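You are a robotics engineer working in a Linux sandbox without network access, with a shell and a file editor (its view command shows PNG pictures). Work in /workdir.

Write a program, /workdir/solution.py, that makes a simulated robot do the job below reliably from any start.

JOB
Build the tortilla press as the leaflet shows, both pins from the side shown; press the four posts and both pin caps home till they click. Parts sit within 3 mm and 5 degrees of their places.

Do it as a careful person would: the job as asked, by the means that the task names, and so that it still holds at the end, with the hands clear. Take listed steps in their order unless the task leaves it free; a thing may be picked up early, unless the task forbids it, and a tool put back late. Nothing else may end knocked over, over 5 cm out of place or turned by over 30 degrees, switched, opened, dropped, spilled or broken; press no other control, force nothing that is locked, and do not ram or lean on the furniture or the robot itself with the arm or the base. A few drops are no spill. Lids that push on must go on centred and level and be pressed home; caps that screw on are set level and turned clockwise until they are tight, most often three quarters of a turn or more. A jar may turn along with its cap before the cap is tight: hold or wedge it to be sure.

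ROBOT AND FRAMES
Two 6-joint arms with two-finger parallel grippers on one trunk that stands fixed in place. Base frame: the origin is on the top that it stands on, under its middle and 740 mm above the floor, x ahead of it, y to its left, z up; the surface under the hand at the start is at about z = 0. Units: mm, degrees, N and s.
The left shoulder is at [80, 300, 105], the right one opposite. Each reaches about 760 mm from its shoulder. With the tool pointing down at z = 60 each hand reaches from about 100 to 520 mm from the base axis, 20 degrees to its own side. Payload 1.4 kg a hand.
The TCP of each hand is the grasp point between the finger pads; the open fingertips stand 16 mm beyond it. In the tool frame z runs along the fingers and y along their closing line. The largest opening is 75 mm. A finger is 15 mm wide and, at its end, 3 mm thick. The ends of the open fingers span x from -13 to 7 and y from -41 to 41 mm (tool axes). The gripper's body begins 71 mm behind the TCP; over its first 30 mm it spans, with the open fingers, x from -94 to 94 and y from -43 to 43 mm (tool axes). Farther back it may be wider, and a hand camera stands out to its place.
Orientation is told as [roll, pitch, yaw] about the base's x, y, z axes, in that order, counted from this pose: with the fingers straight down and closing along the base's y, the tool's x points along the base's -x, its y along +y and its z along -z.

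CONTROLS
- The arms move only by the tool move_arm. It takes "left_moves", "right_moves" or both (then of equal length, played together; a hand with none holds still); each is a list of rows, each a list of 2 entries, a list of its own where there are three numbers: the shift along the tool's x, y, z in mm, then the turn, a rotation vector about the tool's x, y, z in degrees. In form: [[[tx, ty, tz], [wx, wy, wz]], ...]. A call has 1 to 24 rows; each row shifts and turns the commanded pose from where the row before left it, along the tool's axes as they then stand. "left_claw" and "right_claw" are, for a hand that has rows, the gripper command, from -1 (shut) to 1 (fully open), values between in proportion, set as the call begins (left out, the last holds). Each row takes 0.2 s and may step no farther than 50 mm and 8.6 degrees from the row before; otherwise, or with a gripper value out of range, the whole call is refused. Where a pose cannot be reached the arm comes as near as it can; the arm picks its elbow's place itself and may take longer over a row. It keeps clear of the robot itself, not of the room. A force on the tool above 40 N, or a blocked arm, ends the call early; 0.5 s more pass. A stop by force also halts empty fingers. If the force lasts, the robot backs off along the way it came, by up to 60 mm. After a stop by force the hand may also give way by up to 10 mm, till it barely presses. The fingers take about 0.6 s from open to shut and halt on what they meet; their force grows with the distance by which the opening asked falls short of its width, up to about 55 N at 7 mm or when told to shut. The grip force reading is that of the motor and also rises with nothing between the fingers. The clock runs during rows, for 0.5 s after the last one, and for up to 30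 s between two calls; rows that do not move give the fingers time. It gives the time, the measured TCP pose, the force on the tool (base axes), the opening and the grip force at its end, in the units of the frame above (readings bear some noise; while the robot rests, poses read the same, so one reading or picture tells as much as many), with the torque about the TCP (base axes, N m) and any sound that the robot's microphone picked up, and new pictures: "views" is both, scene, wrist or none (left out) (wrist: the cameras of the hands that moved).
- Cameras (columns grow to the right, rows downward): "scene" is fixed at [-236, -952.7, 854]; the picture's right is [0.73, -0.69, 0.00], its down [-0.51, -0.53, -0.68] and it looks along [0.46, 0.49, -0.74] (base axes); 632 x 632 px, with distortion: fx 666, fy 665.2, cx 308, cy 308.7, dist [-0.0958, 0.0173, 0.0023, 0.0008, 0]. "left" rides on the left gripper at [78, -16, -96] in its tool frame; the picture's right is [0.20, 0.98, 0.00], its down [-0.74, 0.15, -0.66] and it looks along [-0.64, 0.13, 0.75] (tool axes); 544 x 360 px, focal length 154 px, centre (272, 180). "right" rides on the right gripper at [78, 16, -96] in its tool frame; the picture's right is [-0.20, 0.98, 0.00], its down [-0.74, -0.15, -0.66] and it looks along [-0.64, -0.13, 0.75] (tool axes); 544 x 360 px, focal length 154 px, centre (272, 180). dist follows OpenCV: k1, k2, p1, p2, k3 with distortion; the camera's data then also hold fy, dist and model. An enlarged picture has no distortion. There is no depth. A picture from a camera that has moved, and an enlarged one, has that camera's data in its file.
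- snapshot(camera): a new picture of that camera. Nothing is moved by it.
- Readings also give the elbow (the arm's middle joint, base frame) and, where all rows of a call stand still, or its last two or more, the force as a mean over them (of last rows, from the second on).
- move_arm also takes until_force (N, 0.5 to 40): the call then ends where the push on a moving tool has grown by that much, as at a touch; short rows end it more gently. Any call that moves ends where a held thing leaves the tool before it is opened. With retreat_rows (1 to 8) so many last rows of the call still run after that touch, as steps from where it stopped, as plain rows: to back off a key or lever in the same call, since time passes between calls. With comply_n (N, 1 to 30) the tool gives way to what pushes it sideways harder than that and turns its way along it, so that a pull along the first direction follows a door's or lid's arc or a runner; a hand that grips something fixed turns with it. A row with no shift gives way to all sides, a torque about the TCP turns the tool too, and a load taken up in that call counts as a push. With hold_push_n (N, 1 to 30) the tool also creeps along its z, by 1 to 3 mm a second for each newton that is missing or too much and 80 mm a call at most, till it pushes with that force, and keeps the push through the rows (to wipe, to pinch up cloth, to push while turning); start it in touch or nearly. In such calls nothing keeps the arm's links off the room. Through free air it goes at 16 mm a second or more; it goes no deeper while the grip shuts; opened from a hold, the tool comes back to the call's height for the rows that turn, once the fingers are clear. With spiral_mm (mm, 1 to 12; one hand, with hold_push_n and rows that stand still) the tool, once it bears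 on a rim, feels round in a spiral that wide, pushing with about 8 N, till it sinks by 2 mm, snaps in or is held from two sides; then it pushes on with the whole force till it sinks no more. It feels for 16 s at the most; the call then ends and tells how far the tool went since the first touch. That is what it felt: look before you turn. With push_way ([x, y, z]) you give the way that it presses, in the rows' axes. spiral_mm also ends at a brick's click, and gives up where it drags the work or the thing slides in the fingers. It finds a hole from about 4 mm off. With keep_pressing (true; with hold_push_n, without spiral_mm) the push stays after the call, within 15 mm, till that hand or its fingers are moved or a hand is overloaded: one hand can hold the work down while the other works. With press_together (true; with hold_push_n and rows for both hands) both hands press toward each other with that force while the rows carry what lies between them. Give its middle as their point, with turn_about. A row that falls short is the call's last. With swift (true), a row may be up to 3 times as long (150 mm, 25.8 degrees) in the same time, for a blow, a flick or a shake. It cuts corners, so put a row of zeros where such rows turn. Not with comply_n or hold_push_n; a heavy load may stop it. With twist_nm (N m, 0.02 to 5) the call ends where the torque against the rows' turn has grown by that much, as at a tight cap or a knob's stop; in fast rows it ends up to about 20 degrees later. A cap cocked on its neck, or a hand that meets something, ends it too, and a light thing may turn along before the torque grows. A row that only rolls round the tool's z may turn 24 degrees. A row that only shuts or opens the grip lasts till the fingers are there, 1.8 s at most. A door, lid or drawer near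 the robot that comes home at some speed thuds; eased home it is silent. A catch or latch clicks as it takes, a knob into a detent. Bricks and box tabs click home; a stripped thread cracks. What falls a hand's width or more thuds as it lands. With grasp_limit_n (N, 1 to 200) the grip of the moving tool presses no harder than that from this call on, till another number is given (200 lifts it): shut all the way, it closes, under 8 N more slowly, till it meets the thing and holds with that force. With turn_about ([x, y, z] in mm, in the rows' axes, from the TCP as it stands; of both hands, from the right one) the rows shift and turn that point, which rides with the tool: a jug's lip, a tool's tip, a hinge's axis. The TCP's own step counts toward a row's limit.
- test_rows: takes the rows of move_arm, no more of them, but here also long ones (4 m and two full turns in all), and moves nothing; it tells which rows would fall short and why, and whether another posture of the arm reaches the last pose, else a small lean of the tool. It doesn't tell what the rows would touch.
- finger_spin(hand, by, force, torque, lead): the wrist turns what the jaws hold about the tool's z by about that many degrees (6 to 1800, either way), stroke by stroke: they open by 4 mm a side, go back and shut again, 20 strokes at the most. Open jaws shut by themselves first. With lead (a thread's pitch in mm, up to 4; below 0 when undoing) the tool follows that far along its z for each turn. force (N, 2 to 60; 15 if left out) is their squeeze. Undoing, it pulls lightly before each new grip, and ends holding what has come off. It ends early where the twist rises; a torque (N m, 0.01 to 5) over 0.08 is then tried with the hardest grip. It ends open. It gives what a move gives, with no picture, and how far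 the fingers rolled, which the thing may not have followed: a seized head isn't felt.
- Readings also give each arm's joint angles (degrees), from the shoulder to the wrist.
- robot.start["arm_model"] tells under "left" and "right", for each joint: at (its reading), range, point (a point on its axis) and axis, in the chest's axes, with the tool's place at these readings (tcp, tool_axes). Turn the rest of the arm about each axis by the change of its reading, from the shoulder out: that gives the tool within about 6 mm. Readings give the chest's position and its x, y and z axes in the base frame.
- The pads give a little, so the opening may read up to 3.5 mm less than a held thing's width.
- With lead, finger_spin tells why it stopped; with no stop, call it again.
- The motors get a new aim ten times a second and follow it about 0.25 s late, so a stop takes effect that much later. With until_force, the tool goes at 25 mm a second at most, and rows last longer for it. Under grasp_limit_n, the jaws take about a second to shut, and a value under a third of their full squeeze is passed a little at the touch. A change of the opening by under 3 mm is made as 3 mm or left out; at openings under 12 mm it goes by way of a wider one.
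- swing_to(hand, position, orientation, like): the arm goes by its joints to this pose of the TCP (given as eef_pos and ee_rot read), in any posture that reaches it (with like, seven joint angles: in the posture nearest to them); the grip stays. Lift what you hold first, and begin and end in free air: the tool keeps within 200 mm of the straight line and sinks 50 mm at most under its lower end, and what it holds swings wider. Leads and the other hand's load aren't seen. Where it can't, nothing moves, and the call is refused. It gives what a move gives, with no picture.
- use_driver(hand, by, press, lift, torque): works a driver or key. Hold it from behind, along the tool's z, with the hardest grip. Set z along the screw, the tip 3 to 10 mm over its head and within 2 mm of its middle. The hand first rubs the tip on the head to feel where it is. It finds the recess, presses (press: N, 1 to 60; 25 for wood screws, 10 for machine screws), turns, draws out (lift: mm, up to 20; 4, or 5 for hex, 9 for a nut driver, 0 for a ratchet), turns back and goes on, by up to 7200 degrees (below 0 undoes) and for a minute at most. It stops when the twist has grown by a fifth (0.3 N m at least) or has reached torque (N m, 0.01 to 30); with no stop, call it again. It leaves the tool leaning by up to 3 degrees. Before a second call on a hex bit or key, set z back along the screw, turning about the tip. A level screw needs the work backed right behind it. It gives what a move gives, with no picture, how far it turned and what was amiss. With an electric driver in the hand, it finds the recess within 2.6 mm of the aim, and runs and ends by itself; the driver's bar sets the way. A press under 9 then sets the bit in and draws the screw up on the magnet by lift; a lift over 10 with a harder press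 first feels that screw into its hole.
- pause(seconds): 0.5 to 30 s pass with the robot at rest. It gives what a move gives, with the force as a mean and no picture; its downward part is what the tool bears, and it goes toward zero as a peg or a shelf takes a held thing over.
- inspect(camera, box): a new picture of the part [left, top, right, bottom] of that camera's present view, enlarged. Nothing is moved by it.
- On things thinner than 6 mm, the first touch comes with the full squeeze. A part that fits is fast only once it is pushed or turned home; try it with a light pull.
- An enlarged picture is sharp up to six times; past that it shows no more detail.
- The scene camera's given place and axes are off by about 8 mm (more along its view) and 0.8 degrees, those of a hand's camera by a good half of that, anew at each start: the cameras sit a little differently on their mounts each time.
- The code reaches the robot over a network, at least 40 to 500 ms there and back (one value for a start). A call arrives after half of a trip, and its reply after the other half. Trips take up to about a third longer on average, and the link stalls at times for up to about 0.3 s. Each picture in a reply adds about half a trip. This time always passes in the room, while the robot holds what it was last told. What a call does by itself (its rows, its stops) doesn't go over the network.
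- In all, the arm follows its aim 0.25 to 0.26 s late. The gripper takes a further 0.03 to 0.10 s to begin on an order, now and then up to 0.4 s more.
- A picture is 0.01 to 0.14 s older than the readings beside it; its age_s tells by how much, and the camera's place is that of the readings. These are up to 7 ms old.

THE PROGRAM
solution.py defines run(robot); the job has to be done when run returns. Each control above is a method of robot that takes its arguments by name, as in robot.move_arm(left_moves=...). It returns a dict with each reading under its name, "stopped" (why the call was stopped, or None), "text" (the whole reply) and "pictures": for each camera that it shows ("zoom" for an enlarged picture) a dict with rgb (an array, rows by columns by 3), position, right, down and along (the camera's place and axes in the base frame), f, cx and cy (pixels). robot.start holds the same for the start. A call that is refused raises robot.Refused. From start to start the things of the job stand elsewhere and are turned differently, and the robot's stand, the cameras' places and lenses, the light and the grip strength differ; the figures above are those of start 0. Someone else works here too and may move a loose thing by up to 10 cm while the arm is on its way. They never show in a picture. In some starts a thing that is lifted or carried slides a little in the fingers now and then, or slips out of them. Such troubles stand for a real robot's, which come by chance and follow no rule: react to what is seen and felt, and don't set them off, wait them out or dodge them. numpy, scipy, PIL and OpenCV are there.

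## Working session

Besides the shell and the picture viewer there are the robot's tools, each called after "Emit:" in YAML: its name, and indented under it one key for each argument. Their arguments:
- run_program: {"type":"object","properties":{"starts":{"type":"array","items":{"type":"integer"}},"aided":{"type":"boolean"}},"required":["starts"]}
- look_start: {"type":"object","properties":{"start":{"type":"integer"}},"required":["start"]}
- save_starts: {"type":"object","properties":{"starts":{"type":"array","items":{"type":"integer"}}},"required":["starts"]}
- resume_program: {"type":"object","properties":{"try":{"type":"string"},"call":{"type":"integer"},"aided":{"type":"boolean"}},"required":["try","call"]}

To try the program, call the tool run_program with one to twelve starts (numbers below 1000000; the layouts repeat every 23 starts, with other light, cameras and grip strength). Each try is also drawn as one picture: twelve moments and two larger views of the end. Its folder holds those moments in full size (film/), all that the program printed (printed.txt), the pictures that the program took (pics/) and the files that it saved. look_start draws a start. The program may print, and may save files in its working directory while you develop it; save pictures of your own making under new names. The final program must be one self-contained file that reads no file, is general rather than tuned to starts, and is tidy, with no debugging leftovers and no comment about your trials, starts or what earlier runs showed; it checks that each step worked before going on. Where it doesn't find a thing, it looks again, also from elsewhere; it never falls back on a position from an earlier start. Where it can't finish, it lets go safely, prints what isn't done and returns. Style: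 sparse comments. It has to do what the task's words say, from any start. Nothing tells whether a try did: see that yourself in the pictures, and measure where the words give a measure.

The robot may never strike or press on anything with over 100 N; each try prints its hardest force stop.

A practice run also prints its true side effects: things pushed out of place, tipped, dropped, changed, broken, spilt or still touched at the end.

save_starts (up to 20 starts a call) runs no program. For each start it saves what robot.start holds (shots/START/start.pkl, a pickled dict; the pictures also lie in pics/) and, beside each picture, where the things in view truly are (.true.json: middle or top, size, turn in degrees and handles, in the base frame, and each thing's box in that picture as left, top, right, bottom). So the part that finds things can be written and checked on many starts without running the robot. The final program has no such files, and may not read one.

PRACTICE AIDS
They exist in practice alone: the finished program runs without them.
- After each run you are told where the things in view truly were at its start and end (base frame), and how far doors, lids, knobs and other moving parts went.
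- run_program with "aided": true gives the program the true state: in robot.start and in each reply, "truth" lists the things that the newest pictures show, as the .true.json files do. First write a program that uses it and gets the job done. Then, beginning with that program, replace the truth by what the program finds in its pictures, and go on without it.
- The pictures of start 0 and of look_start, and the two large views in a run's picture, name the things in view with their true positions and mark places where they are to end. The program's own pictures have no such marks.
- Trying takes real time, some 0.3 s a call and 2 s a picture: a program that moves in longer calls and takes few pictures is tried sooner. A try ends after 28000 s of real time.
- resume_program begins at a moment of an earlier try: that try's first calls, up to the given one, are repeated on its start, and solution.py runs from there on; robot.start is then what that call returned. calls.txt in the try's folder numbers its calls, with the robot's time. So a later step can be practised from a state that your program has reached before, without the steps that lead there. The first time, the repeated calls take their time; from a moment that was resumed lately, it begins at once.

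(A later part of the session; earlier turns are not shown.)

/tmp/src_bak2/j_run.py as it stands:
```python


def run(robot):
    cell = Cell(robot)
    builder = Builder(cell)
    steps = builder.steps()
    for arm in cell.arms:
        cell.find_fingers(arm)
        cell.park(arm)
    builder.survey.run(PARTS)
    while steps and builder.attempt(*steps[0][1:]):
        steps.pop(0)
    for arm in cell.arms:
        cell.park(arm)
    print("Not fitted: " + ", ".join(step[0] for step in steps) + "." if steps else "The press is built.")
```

```bash
cd /workdir; wc -l src/*.py; ls dev; cat dev/fk.sh; cat dev/b.sh
```

```text
    67 src/a_geom.py
    49 src/b_kin.py
   236 src/c_shapes.py
   233 src/d_vision.py
   219 src/e_arm.py
   373 src/f_cell.py
   377 src/g_find.py
   164 src/h_plan.py
   540 src/i_job.py
     9 src/j_run.py
  2267 total
all0.jpg
all1.jpg
b.sh
c.py
cal1.py
cal2.py
cal3.py
cal_-10.pkl
cal_70.pkl
col.py
data.py
dims.py
f1.py
f2.py
f3.py
f4.py
f4.sh
f5.py
f6.py
f7.py
fake.py
fk.sh
full.py
hooks.py
lay2.py
leaf.jpg
lg.sh
m1.py
m2.py
m3.py
m4.py
m5.py
o.jpg
off.py
ov.py
p1.py
p2.py
p3.py
p4.py
p5.py
p6.py
pk.py
pl.py
probe_base.py
ps.py
q1.py
q2.py
q3.py
q4.py
r24.py
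r45.py
rp.py
rv.py
sub.py
t1.pkl
t1.py
t2.py
t3.py
t4.py
t5.pkl
t5.py
t6.py
t7.py
tm.py
z11.jpg
z20.jpg
#!/bin/sh
cd /workdir; (python3 dev/${F:-fake}.py 0 1 2 3 4 5 6 7 8 9 10 > /tmp/a.txt 2>&1 & python3 dev/${F:-fake}.py 11 12 13 14 15 16 17 18 19 20 21 22 > /tmp/b.txt 2>&1; wait); cat /tmp/a.txt /tmp/b.txt | sed 's/no hand can bring the [a-z ]* to its place@fetch,solve2,solve/NOPLAN/g'
#!/bin/sh
cd /workdir; cat src/*.py dev/hooks.py dev/$1.py > solution.py; python3 -m py_compile solution.py; rm -rf __pycache__
```

```bash
cd /workdir; cat src/i_job.py src/j_run.py
```

```text
ROUND, SPINS = ("pin", "cap"), range(-45, 46, 15)


class Missing(Trouble):
    """A part was not found in a whole search."""


class Builder:
    def __init__(self, cell):
        self.cell, self.survey = cell, Survey(cell)
        self.base = next(t for t in self.survey.missing if t.name == "base")
        self.failed, self.aimed, self.taken, self.pins = [], None, None, {}

    def find(self, name):
        """The nearest loose part of that name; it is looked for if none is known."""
        for again in (True, False):
            parts = [t for t in self.cell.named(name) if not t.built]
            if parts and self.base in self.cell.things:
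                return min(parts, key=lambda t: np.linalg.norm(t.middle() - self.base.middle()))
            if again:
                self.survey.run(("base", name))
        raise Missing(f"the {'base' if parts else name} cannot be found")

    def bar(self, name):
        return next((t for t in self.cell.named(name) if t.built), None) or self.find(name)

    @staticmethod
    def holds(arm):
        return arm.width - 5 < arm.gap < arm.width + 3

    def check_grip(self, arm):
        if not self.holds(arm):
            raise Lost(arm.held)

    def prepare(self):
        for arm in self.cell.arms:
            found = self.cell.find_fingers(arm)
            self.cell.park(arm)
            if not found:
                self.cell.find_fingers(arm)
        self.survey.run(PARTS, thorough=True)
        self.find("base")

    def withdraw(self):
        """Empties the hands and takes them out of the way."""
        for arm in self.cell.arms:
            arm.aim, part = arm.read, arm.held
            if part and part.built:
                self.let_go(arm, self.taken[1], self.base, None)
            elif part:
                self.put_back(arm)
                arm.held = None
                self.survey.forget(part)
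            if arm.hand.T[2, 3] < 150:
                arm.lift(45)
        for arm in self.cell.arms:
            self.cell.park(arm)

    def put_back(self, arm):
        """Returns a part to where it was taken from, or else sets it down below the hand, as long as it is held."""
        tool, opening = self.taken
        if arm.gap > 5:
            arm.lift(55)
        if arm.gap > 5:
            try:
                self.cell.park(self.cell.other(arm))
                self.cell.travel(arm, backed(tool, 40))
            except Trouble:
                tool = shift(0, 0, -self.cell.drop(arm.held)) @ arm.hand.T
        for height, pace in ((10, 12), (0, 4)):
            if arm.gap > 5:
                arm.glide(backed(tool, height), pace, touching=not height)
        if arm.gap > 5:
            self.let_go(arm, opening, None, None)

    def recover(self, trouble):
        """Gives up what is no longer certain, and looks for it anew."""
        self.failed += [self.aimed] * bool(self.aimed)
        self.aimed = None
        self.withdraw()
        if isinstance(trouble, Lost):
            thing = trouble.thing
            thing.built &= thing.name not in BARS or BARS[thing.name].x in self.pins
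            self.survey.forget(self.base if thing.built else thing)
        if isinstance(trouble, Missing):
            for thing in [t for t in self.cell.things if not t.built and t.name not in ("base", "leaflet")]:
                self.survey.forget(thing)
        self.survey.run()
        self.find("base")

    def pick(self, part, step, lift):
        """Takes a part, unless it turns out to lie otherwise than was planned for."""
        cell, arm, g, planned = self.cell, step.arm, step.grasp, part.T
        on_part = inv(part.T) @ step.source[1] @ g.T
        resting = [part.parent, part] if part.parent else [part]
        self.aimed = arm, part.T @ on_part
        cell.park(cell.other(arm))
        cell.travel(arm, backed(part.T @ on_part, 40), g.opening)
        for height in (22, 22, None):
            aimed = inv(arm.hand.T) @ part.T
            cell.observe(arm, resting, part.corners(), 45 if part.parent else 14)
            distance, angle = apart(planned @ on_part, part.T @ on_part)
            if distance > 12 or angle > 12:
                return False
            distance, angle = apart(aimed @ on_part, inv(arm.hand.T) @ part.T @ on_part)
            if distance < 4 and angle < 3 or height is None:
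                break
            arm.settle(backed(part.T @ on_part, height))
        arm.settle(backed(part.T @ on_part, 18))
        arm.settle(part.T @ on_part, 8, 2)
        arm.set_gap(0)
        self.taken = arm.hand.T, g.opening
        slip = (inv(arm.hand.T) @ part.T @ on_part)[:3, 3]
        arm.held, arm.width = part, g.width
        arm.grip = arm.first_grip = shift(slip[0], 0, slip[2]) @ inv(g.T)
        part.parent = part.floor = None
        self.check_grip(arm)
        if lift:
            arm.lift(lift)
            arm.loosen(2 * (part.name in BARS))
            self.check_grip(arm)
        return True

    def let_go(self, arm, opening, parent, floor):
        part, arm.held = arm.held, None
        part.parent, part.floor, part.doubt = parent, floor, Part.PUT
        arm.set_gap(opening)
        arm.lift(40)
        part.level()

    def put_down(self, part, step):
        cell, arm, (station, target) = self.cell, step.arm, step.target
        floor, was = apply(target, part.shape.corners())[:, 2].min(), self.base.T
        cell.travel(arm, shift(0, 0, 40) @ target @ inv(arm.grip))
        for height in (8, None):
            self.check_grip(arm)
            if station.on:
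                cell.observe(arm, [self.base], np.vstack([part.corners(), apply(target, part.shape.corners())]), 45)
                target, was = self.base.T @ inv(was) @ target, self.base.T
            if height:
                arm.settle(shift(0, 0, height) @ target @ inv(arm.grip), 12)
        arm.glide(shift(0, 0, -0.8) @ target @ inv(arm.grip), 3, touching=True)
        self.let_go(arm, step.grasp.opening, station.on, floor)

    def vacant(self, part, poses, margin):
        """Which of the poses leave room all round the part, on whatever it would lie."""
        P = np.vstack([part.shape.corners(), part.shape.edges[::25, :3]]) @ poses[:, :3, :3].transpose(0, 2, 1) + poses[:, None, :3, 3]
        floor, room = P[..., 2].min(), np.full(P.shape[:2], np.inf)
        P[..., 2] = floor + 5
        for thing in [t for t in self.cell.things if t is not part] + [self.cell.stand]:
            for solid in thing.shape.solids:
                if apply(thing.T, solid.corners)[:, 2].max() > floor + 3:
                    room = np.minimum(room, solid.distance(apply(inv(thing.T), P)))
        return room.min(1) > margin

    def post_stations(self, post):
        width, height, _ = POSTS[post.name]
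        standing = [flat(x, y, yaw, DECK) for x, y in ((-25, -55), (-25, 0), (-25, 55), (25, -55), (25, 55)) for yaw in range(0, 180, 20)]
        lying = [flat(0, y, yaw, DECK + z) @ pose(rot(turn)) @ shift(0, 0, -height / 2) for y in (-50, 0, 50)
                 for z, turn, step in ((8, 90 * X, 20), (width / 2, 90 * Y, 30)) for yaw in range(0, 360, step)]
        poses = self.base.T @ np.array(standing + lying)
        return [Station([T, T @ HALF_TURN], on=self.base) for T in poses[self.vacant(post, poses, 10)]]

    def table_stations(self, part):
        """Free places among the known things where a large part can be laid down, turned."""
        known = ConvexHull(np.vstack([t.corners()[:, :2] for t in self.cell.things])).equations
        grid, out = table_grid(15), []
        grid = grid[((grid[:, :2] @ known[:, :2].T + known[:, 2]).max(1) < -40) & (np.linalg.norm(grid - part.T[:3, 3], axis=1) < 260)]
        for yaw in range(0, 360, 30):
            poses = np.array([flat(x, y, yaw) for x, y, _ in sorted(grid, key=lambda p: np.linalg.norm(p - part.T[:3, 3]))])
            for margin in (18, 8):
                poses_left = poses[self.vacant(part, poses, margin)]
                while len(poses_left):
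                    T = poses_left[0]
                    out.append(Station([T], cost=apart(T, part.T)[0] / 150 + (margin < 18)))
                    poses_left = poses_left[np.linalg.norm(poses_left[:, :3, 3] - T[:3, 3], axis=1) > 70]
        return out

    def plan(self, part, grasps, stations):
        """The fingers turn a round part freely about its axis, and they right a post that lies askew."""
        poses = spun(part.T, SPINS) if part.name in ROUND else [part.T]
        if part.name in POSTS and part.floor is None:
            poses = [part.T @ pose(rot(Z * turn)) for turn in range(-20, 21, 10)]
        return Planner(self.cell, part, grasps, [Station(poses), *stations], self.failed).solve()

    def look_closely(self, part):
        arm = self.cell.overlook(part.middle(), 280)
        if arm:
            part.doubt = np.maximum(part.doubt, Part.PUT)
            self.cell.observe(arm, [part.parent, part] if part.parent else [part], part.corners(), 45)

    def fetch(self, part, grasps, stations, goal, lift=38):
        """Takes up a part, if need be by way of other places, till a hand holds it as its goal needs."""
        for _ in range(9):
            try:
                step, *later = self.plan(part, grasps, [*(stations(part) if lift else []), goal])
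            except Trouble:
                self.look_closely(part)
                raise
            if self.pick(part, step, lift):
                self.aimed = step.arm, step.target[1] @ step.grasp.T
                if not later:
                    return step
                self.put_down(part, step)
        raise Trouble(f"the {part.name} cannot be taken in the right way")

    def miss(self, part, seat, point=(0, 0, 0)):
        """How far a point of the part is from where it is in the seat, in the axes of the base."""
        return apply(inv(self.base.T) @ part.T, point) - apply(seat, point)

    def fit_post(self, name, side):
        cell, base, (width, height, x) = self.cell, self.base, POSTS[name]
        post = self.find(name)
        seat = shift(x, side * POST_Y, DECK - SOCKET_DEPTH)
        step = self.fetch(post, post_grasps(width, height), self.post_stations, Station(
            [base.T @ seat, base.T @ seat @ HALF_TURN], [(0, 0, 45)], price=lambda arm, tools: (tilt_of(tools) / 9) ** 2))
        arm = step.arm
        if step.target[1][:3, 0] @ base.T[:3, 0] < 0:
            seat = seat @ HALF_TURN

        def above(z):
            return base.T @ shift(0, 0, z) @ seat @ inv(arm.grip)

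        def off_centre():
            return np.abs(self.miss(post, seat)[:2]).max()

        def look():
            cell.observe(arm, [base], apply(base.T @ seat, [(0, 0, 15), (0, 0, 60)]), 70)

        cell.travel(arm, above(45))
        self.check_grip(arm)
        look()
        for _ in range(14):
            for _ in range(3):
                arm.arrive(above(SOCKET_DEPTH + 4), 12 * Z)
                if off_centre() < 1.2:
                    break
            self.check_grip(arm)
            look()
            if off_centre() < 1.3:
                arm.glide(above(6), 4, touching=True)
                if self.miss(post, seat)[2] < SOCKET_DEPTH - 4.5:
                    break
                look()
        else:
            raise Trouble(f"the {name} does not find its socket")
        if not cell.press({arm: (above(0), apply(base.T @ seat, 0 * Z), -Z)}):
            raise Trouble(f"the {name} does not click")
        self.let_go(arm, step.grasp.opening, base, None)
        cell.things.remove(post)
        base.shape = base.shape.joined(post.shape, seat)

    def look_at_press(self, arm, *parts):
        cell, base = self.cell, self.base
        focus = np.vstack([t.corners() for t in (base, *parts, arm.held) if t])
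        cell.observe(arm, [base, *parts], base.corners(), 10, cell.witness(None, base, focus, 10))

    def crookedness(self, part):
        """How far the hole of the lid or lever is off along the press, and its free end across."""
        bar = BARS[part.name]
        return np.array([self.miss(part, bar.seat, bar.x * X)[0], self.miss(part, bar.seat, -bar.x * X)[1]])

    def roll_in(self, arm, part):
        """Brings a bar between its posts, rolled, so that one lower edge goes in first and guides the other."""
        base, bar = self.base, BARS[part.name]

        def edge(side):
            return np.array([88 * np.sign(bar.x), -15 * side, bar.z - 12 - bar.seat[2, 3]])

        def poised(aside, height, roll=12):
            return shift(0, aside * side, 27 + height) @ bar.seat @ about(edge(side), bar.pitch * Y) @ about(edge(side), roll * side * X)

        def tool(T):
            return base.T @ T @ inv(arm.grip)

        def look(T):
            self.check_grip(arm)
            self.look_at_press(arm)
            log('  roll', part.name, side, self.miss(part, T, edge(side)).round(1), self.miss(part, T, -edge(side)).round(1), arm.force)
            return self.miss(part, T, edge(side))

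        slacks = {}
        for side in (-1, 1):
            slacks[side] = arm.chain.slack(arm.joints_for(tool(poised(0, 0))))
        side = max(slacks, key=slacks.get)
        self.cell.travel(arm, tool(shift(*bar.hover) @ bar.seat))
        look(shift(*bar.hover) @ bar.seat)
        ready, dipped = poised(4.5, bar.clear), poised(4.5, -4.5)
        for _ in range(4):
            for _ in range(6):
                for _ in range(3):
                    arm.arrive(tool(ready), base.T[:3, :3] @ (0.4 * bar.hover[0], 0, 10))
                    if (np.abs(self.miss(part, ready, edge(side))) < (1, 1.6, 3)).all():
                        break
                if (np.abs(look(ready)) < (1.3, 2, 3)).all():
                    break
            arm.glide(tool(dipped), 6, touching=True)
            off = look(dipped)
            if off[2] < 5:
                extra = shift(0, -off[1], -max(off[2], 0))
                arm.trace([tool(extra @ T) for T in (dipped, poised(-4, -4.5), poised(-3.5, -5.5, 0), poised(-1, -14, 0))], 4)
                if look(poised(0, -14, 0))[2] < 7:
                    return
            arm.glide(tool(ready), 6, touching=True)
        raise Trouble(f"the {part.name} does not go between its posts")

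    def set_down(self, arm, part, opening):
        base, bar, fix = self.base, BARS[part.name], np.zeros(2)
        scale = (0.3 if bar.x in self.pins else 1, 0.65)
        for _ in range(4):
            for _ in range(4):
                turn = about(bar.x * X, -np.degrees(fix[1] / bar.x / 2) * Z)
                arm.glide(base.T @ shift(fix[0], 0, 0.3) @ bar.seat @ turn @ inv(arm.grip), 3, touching=True)
                if np.abs(self.crookedness(part) * scale).max() < 0.7:
                    break
                fix = np.clip(fix - self.crookedness(part) * 0.8, -5, 5)
            self.check_grip(arm)
            self.look_at_press(arm)
            log('  set', part.name, fix.round(1), self.crookedness(part).round(1), self.miss(part, bar.seat).round(1), arm.force)
            if np.abs(self.crookedness(part) * scale).max() < 1.1:
                break
        self.let_go(arm, opening, base, None)
        part.doubt = np.array([2, 2, 2, 1, 1, 1.0])
        self.look_at_press(arm, part)

    def lay(self, name):
        """Lays the lid or the lever between its posts, or puts it straight if it lies there already."""
        base, bar, part = self.base, BARS[name], self.bar(name)
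        for tries in range(4):
            off = np.abs(self.miss(part, bar.seat, bar.x * X))
            inside = (off < (9, 3, 5)).all() and apart(part.T, base.T @ bar.seat)[1] < 8
            log('  lay', name, off.round(1), self.crookedness(part).round(1))
            if inside and (np.abs(self.crookedness(part)) < np.add((1.6 + (bar.x in self.pins), 2.6), 0.4 * tries)).all():
                part.built = True
                return
            goal = Station([base.T @ bar.seat], [(0, 0, 40), base.T[:3, :3] @ bar.hover], price=lambda arm, tools: (tilt_of(tools) / 30) ** 2)
            step = self.fetch(part, fitting(part.shape, bar_grasps(*bar.hold)), self.table_stations, goal, 0 if inside else 38)
            if not inside:
                self.roll_in(step.arm, part)
            self.set_down(step.arm, part, step.grasp.opening)
        raise Trouble(f"the {name} does not lie straight")

    def review(self, name):
        """Takes a new look at the lid or the lever, and puts it straight if need be."""
        cell, part = self.cell, self.bar(name)
        for arm in cell.arms:
            cell.park(arm)
        arm = part.built and cell.overlook(self.base.middle(), 290)
        if arm:
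            part.doubt = np.array([1.5, 2.5, 0.5, 0.3, 0.3, 1.2])
            self.look_at_press(arm, part)
        self.lay(name)

    def round_stations(self, part):
        out = []
        rest = shift(0, -30) @ about((0, 7.6, -8.9), -4 * X) if part.name == "pin" else np.eye(4)
        levels = {0: [(x, y) for x in (-80, 0, 80) for y in (-140, 140)]}
        if part.name == "cap":
            levels[DECK + PLATE] = [(x, y) for x in (-35, 35) for y in (-50, 50)]
        for z, spots in levels.items():
            poses = self.base.T @ np.array([flat(x, y, yaw, z + 8.9) @ rest for x, y in spots for yaw in range(0, 360, 30)])
            out += [Station(spun(T, SPINS), cost=1.0 * (z > 0), on=self.base) for T in poses[self.vacant(part, poses, 14)]]
        return out

    def axle_station(self, seat, side, way, sight=1.0, alone=False):
        """A pin or cap at its seat, coming from one side; the hand's camera should look along it."""
        T, out = self.base.T @ seat, side * self.base.T[:3, 1]

        def price(arm, tools):
            ray = tools[..., :3, :] @ arm.mount[:, 3] - (T[:3, 3] - 40 * out)
            askew = np.degrees(np.arccos(ray @ out / np.linalg.norm(ray, axis=-1)))
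            corners = tools[..., None, :3, :] @ np.column_stack([Planner.EXTREMES[:, :3], np.ones(4)])[:, :, None]
            beyond = (Planner.EXTREMES[:, 3] - (corners[..., 0] - self.base.T[:3, 3]) @ out).max(-1)
            fits = (arm.sign * out[1] > 0) & ((sight == 0) | (np.abs(tools[..., :3, 1] @ out) < 0.5)) & (alone | (beyond < -2))
            return np.where(fits, sight * (askew / 45) ** 2, np.inf)

        return Station(spun(T, range(-45, 46, 5)), [way * out, way * out + 35 * Z], -12 * out * (not alone), price=price)

    def spin_of(self, step, seat):
        return seat @ pose(rot(Y * rotvec((self.base.T @ seat)[:3, :3].T @ step.target[1][:3, :3])[1]))

    def look_at_pin(self, arm, seat, eye, play):
        cell, base, pin = self.cell, self.base, arm.held
        self.check_grip(arm)
        focus = np.vstack([pin.corners(), apply(base.T @ seat, (0, 8, 0))])
        witness = cell.witness(eye, base, focus, 70) or eye and cell.witness(None, base, focus, 80)
        cell.observe(arm, [base], focus, 60, witness, play)
        if witness:
            arm.first_grip = arm.grip
        log('  pin', self.miss(pin, seat).round(1), self.miss(pin, seat, 84 * Y).round(1), arm.force, base.T[:2, 3])

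    def aim_pin(self, arm, seat):
        """Puts the tip before the hole. The hand's own camera cannot see the pin's slope, so the other hand watches."""
        cell, base, pin = self.cell, self.base, arm.held
        play = Cell.IN_HAND * (1, 1, 1, 1, 0.45, 1)

        def at(out, up=0):
            return base.T @ shift(0, -out, up) @ seat @ inv(arm.grip)

        cell.travel(arm, at(92, 35))
        self.check_grip(arm)
        shaft = np.vstack([apply(T, np.outer(range(40, 76, 5), Y)) for T in (pin.T, at(85) @ arm.grip)])
        ways = [unit(base.T[:3, :3] @ (x, y, -0.55)) for x in (-1, 1) for y in (-0.9, 0, 0.9)]
        eye = cell.overlook(shaft.mean(0), 330, ways, [cell.other(arm)], (shaft, pin))
        self.look_at_pin(arm, seat, eye, play)
        arm.glide(at(92))
        for tries in range(10):
            arm.arrive(at(81), -12 * base.T[:3, 1])
            self.look_at_pin(arm, seat, eye, play)
            if all(np.hypot(*self.miss(pin, seat, y * Y)[::2]) < most + 0.15 * tries for y, most in ((84, 1.2), (0, 1.8))):
                break
        return eye

    def slide_pin(self, arm, seat, eye, goal):
        """Moves the pin along the line it is on, wiggling where it sticks, till it stands so far out; true if it does."""
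        base, pin, axes = self.base, arm.held, self.base.T[:3, :3].T
        out, stalls = -self.miss(pin, seat)[1], 0
        length, start, read = out - goal, arm.aim, arm.read
        end = start @ inv(arm.aim_for(arm.hand.T)) @ arm.aim_for(shift(*length * axes[1]) @ arm.hand.T)
        while (out - goal) * np.sign(length) > 4 and stalls < 5:
            gone = (arm.read - read)[:3, 3] @ axes[1] / length
            stride = min(abs(out - goal) + 1.5, 10 if stalls else 17)
            if stalls:
                arm.send(arm.steps([between(start, end, gone - 2 / abs(length))], 5), touching=True)
                arm.wiggle(between(start, end, gone + stride / abs(length)), (0.7 + 0.8 * stalls) * axes[::2])
            else:
                arm.send(arm.steps([between(start, end, gone + stride / abs(length))], 5), touching=True)
            base.doubt = np.array([2, 4, 0.2, 0.15, 0.15, 1.5])
            self.look_at_pin(arm, seat, eye, np.zeros(6))
            before, out = out, -self.miss(pin, seat)[1]
            stalls = 0 if (before - out) * np.sign(length) > 0.45 * stride else stalls + 1
        return stalls < 5

    def fit_pin(self, name):
        """Puts a pin most of the way through; the rest is done together with its cap."""
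        if self.failed:
            self.review(name)
        base, pin, x = self.base, self.find("pin"), BARS[name].x
        seat = shift(x, -POST_Y - 15.6, BARS[name].z)

        def inside():
            return all(np.hypot(*self.miss(pin, seat, y * Y)[::2]) < 12 for y in (0, 84)) and self.miss(pin, seat)[1] > -66

        started = inside()
        step = self.fetch(pin, pin_grasps(), self.round_stations, self.axle_station(shift(0, -16) @ seat, -1, 70, alone=True), 0 if started else 38)
        arm, seat = step.arm, self.spin_of(step, seat)
        eye = None if started else self.aim_pin(arm, seat)
        try:
            if not self.slide_pin(arm, seat, eye, 16):
                self.slide_pin(arm, seat, eye, 90)
                raise Trouble("the pin does not go through")
        finally:
            if inside():
                pin.T = base.T @ shift(0, self.miss(pin, seat)[1]) @ seat
                self.let_go(arm, step.grasp.opening, base, None)
            elif self.holds(arm):
                arm.glide(shift(*-15 * base.T[:3, 1]) @ arm.hand.T, 5, touching=True)
        pin.built, self.pins[x] = True, pin

    def fit_cap(self, name):
        cell, base, cap, x, z = self.cell, self.base, self.find("cap"), BARS[name].x, BARS[name].z
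        pin = self.pins[x]
        seat, home = shift(x, POST_Y + 18, z), shift(x, -POST_Y - 15.6, z)
        backing = Planner(cell, pin, head_pushes(), [self.axle_station(home, -1, 30, 0)] * 2).solve()[0]
        backer, g, home = backing.arm, backing.grasp, self.spin_of(backing, home)
        goal = self.axle_station(seat, 1, 25)
        goal.helper, goal.opening = [backer.joints_for(base.T @ home @ g.T)], 25
        step = self.fetch(cap, cap_grasps(), self.round_stations, goal)
        arm, seat = step.arm, self.spin_of(step, seat)

        def at(out, up=0):
            return base.T @ shift(0, out, up) @ seat @ inv(arm.grip)

        def look():
            self.check_grip(arm)
            focus = np.vstack([cap.corners(), apply(base.T @ seat, (0, -10, 0))])
            cell.observe(arm, [base], focus, 70, cell.witness(None, base, focus, 80))
            log('  cap', self.miss(cap, seat, -9 * Y).round(1), arm.force, backer.force, base.T[:2, 3])

        def backing_at(out, up=0):
            return base.T @ shift(0, -out, up) @ home @ g.T

        cell.travel(arm, at(28, 35))
        look()
        arm.glide(at(28))
        behind = 9 - self.miss(pin, home)[1]
        cell.travel(backer, backing_at(behind, 30), 0)
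        for up in (0, None):
            cell.observe(backer, [base], pin.corners(), 70, cell.witness(None, base, pin.corners(), 80))
            if up is not None:
                backer.settle(backing_at(behind, up), 8, 2)
        backer.glide(backing_at(0), 4, touching=True)
        pin.T = base.T @ home
        try:
            for _ in range(4):
                for _ in range(10):
                    arm.arrive(at(16), 12 * base.T[:3, 1])
                    look()
                    if np.hypot(*self.miss(cap, seat, -9 * Y)[::2]) < 1.6:
                        break
                arm.glide(at(5), 3, touching=True)
                way = base.T[:3, 1]
                if cell.press({arm: (at(0), apply(base.T @ seat, 0 * Y), -way), backer: (backing_at(0), apply(base.T @ home, (0, -8, -2.5)), way)}):
                    break
                base.doubt = np.array([3, 4, 0.2, 0.15, 0.15, 1.5])
                arm.glide(at(20), 5, touching=True)
            else:
                raise Trouble("the cap does not click")
        except Trouble:
            arm.glide(at(28), 8, touching=True)
            backer.glide(backing_at(12), 8, touching=True)
            raise
        self.let_go(arm, goal.opening, base, None)
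        cap.built = True
        backer.trace([backing_at(10), backing_at(14, 35)], 12)

    def steps(self):
        """The leaflet's steps in their order."""
        out = [("finding the parts", self.prepare, ())]
        out += [(f"the {label} {name}", self.fit_post, (name, side)) for name in POSTS for label, side in (("left", 1), ("right", -1))]
        for name in BARS:
            out += [(f"the {name}", self.lay, (name,)), (f"the {name}'s pin", self.fit_pin, (name,)),
                    (f"the {name}'s cap", self.fit_cap, (name,)), (f"the check of the {name}", self.review, (name,))]
        return out

    def attempt(self, action, arguments=(), recovering=True):
        self.failed, patience, trouble = [], 12, None
        while patience > 0:
            try:
                if trouble and recovering:
                    self.recover(trouble)
                action(*arguments)
                self.aimed = None
                return True
            except Exception as error:
                print(f"Trouble: {error}.")
                trouble, patience = error, patience - (6 if isinstance(error, Missing) else 1)
        return False


def run(robot):
    builder = Builder(Cell(robot))
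    steps = builder.steps()
    while steps and builder.attempt(*steps[0][1:]):
        steps.pop(0)
    builder.attempt(builder.withdraw, recovering=False)
    print("Not done: " + ", ".join(step[0] for step in steps) + "." if steps else "The press is built.")
```

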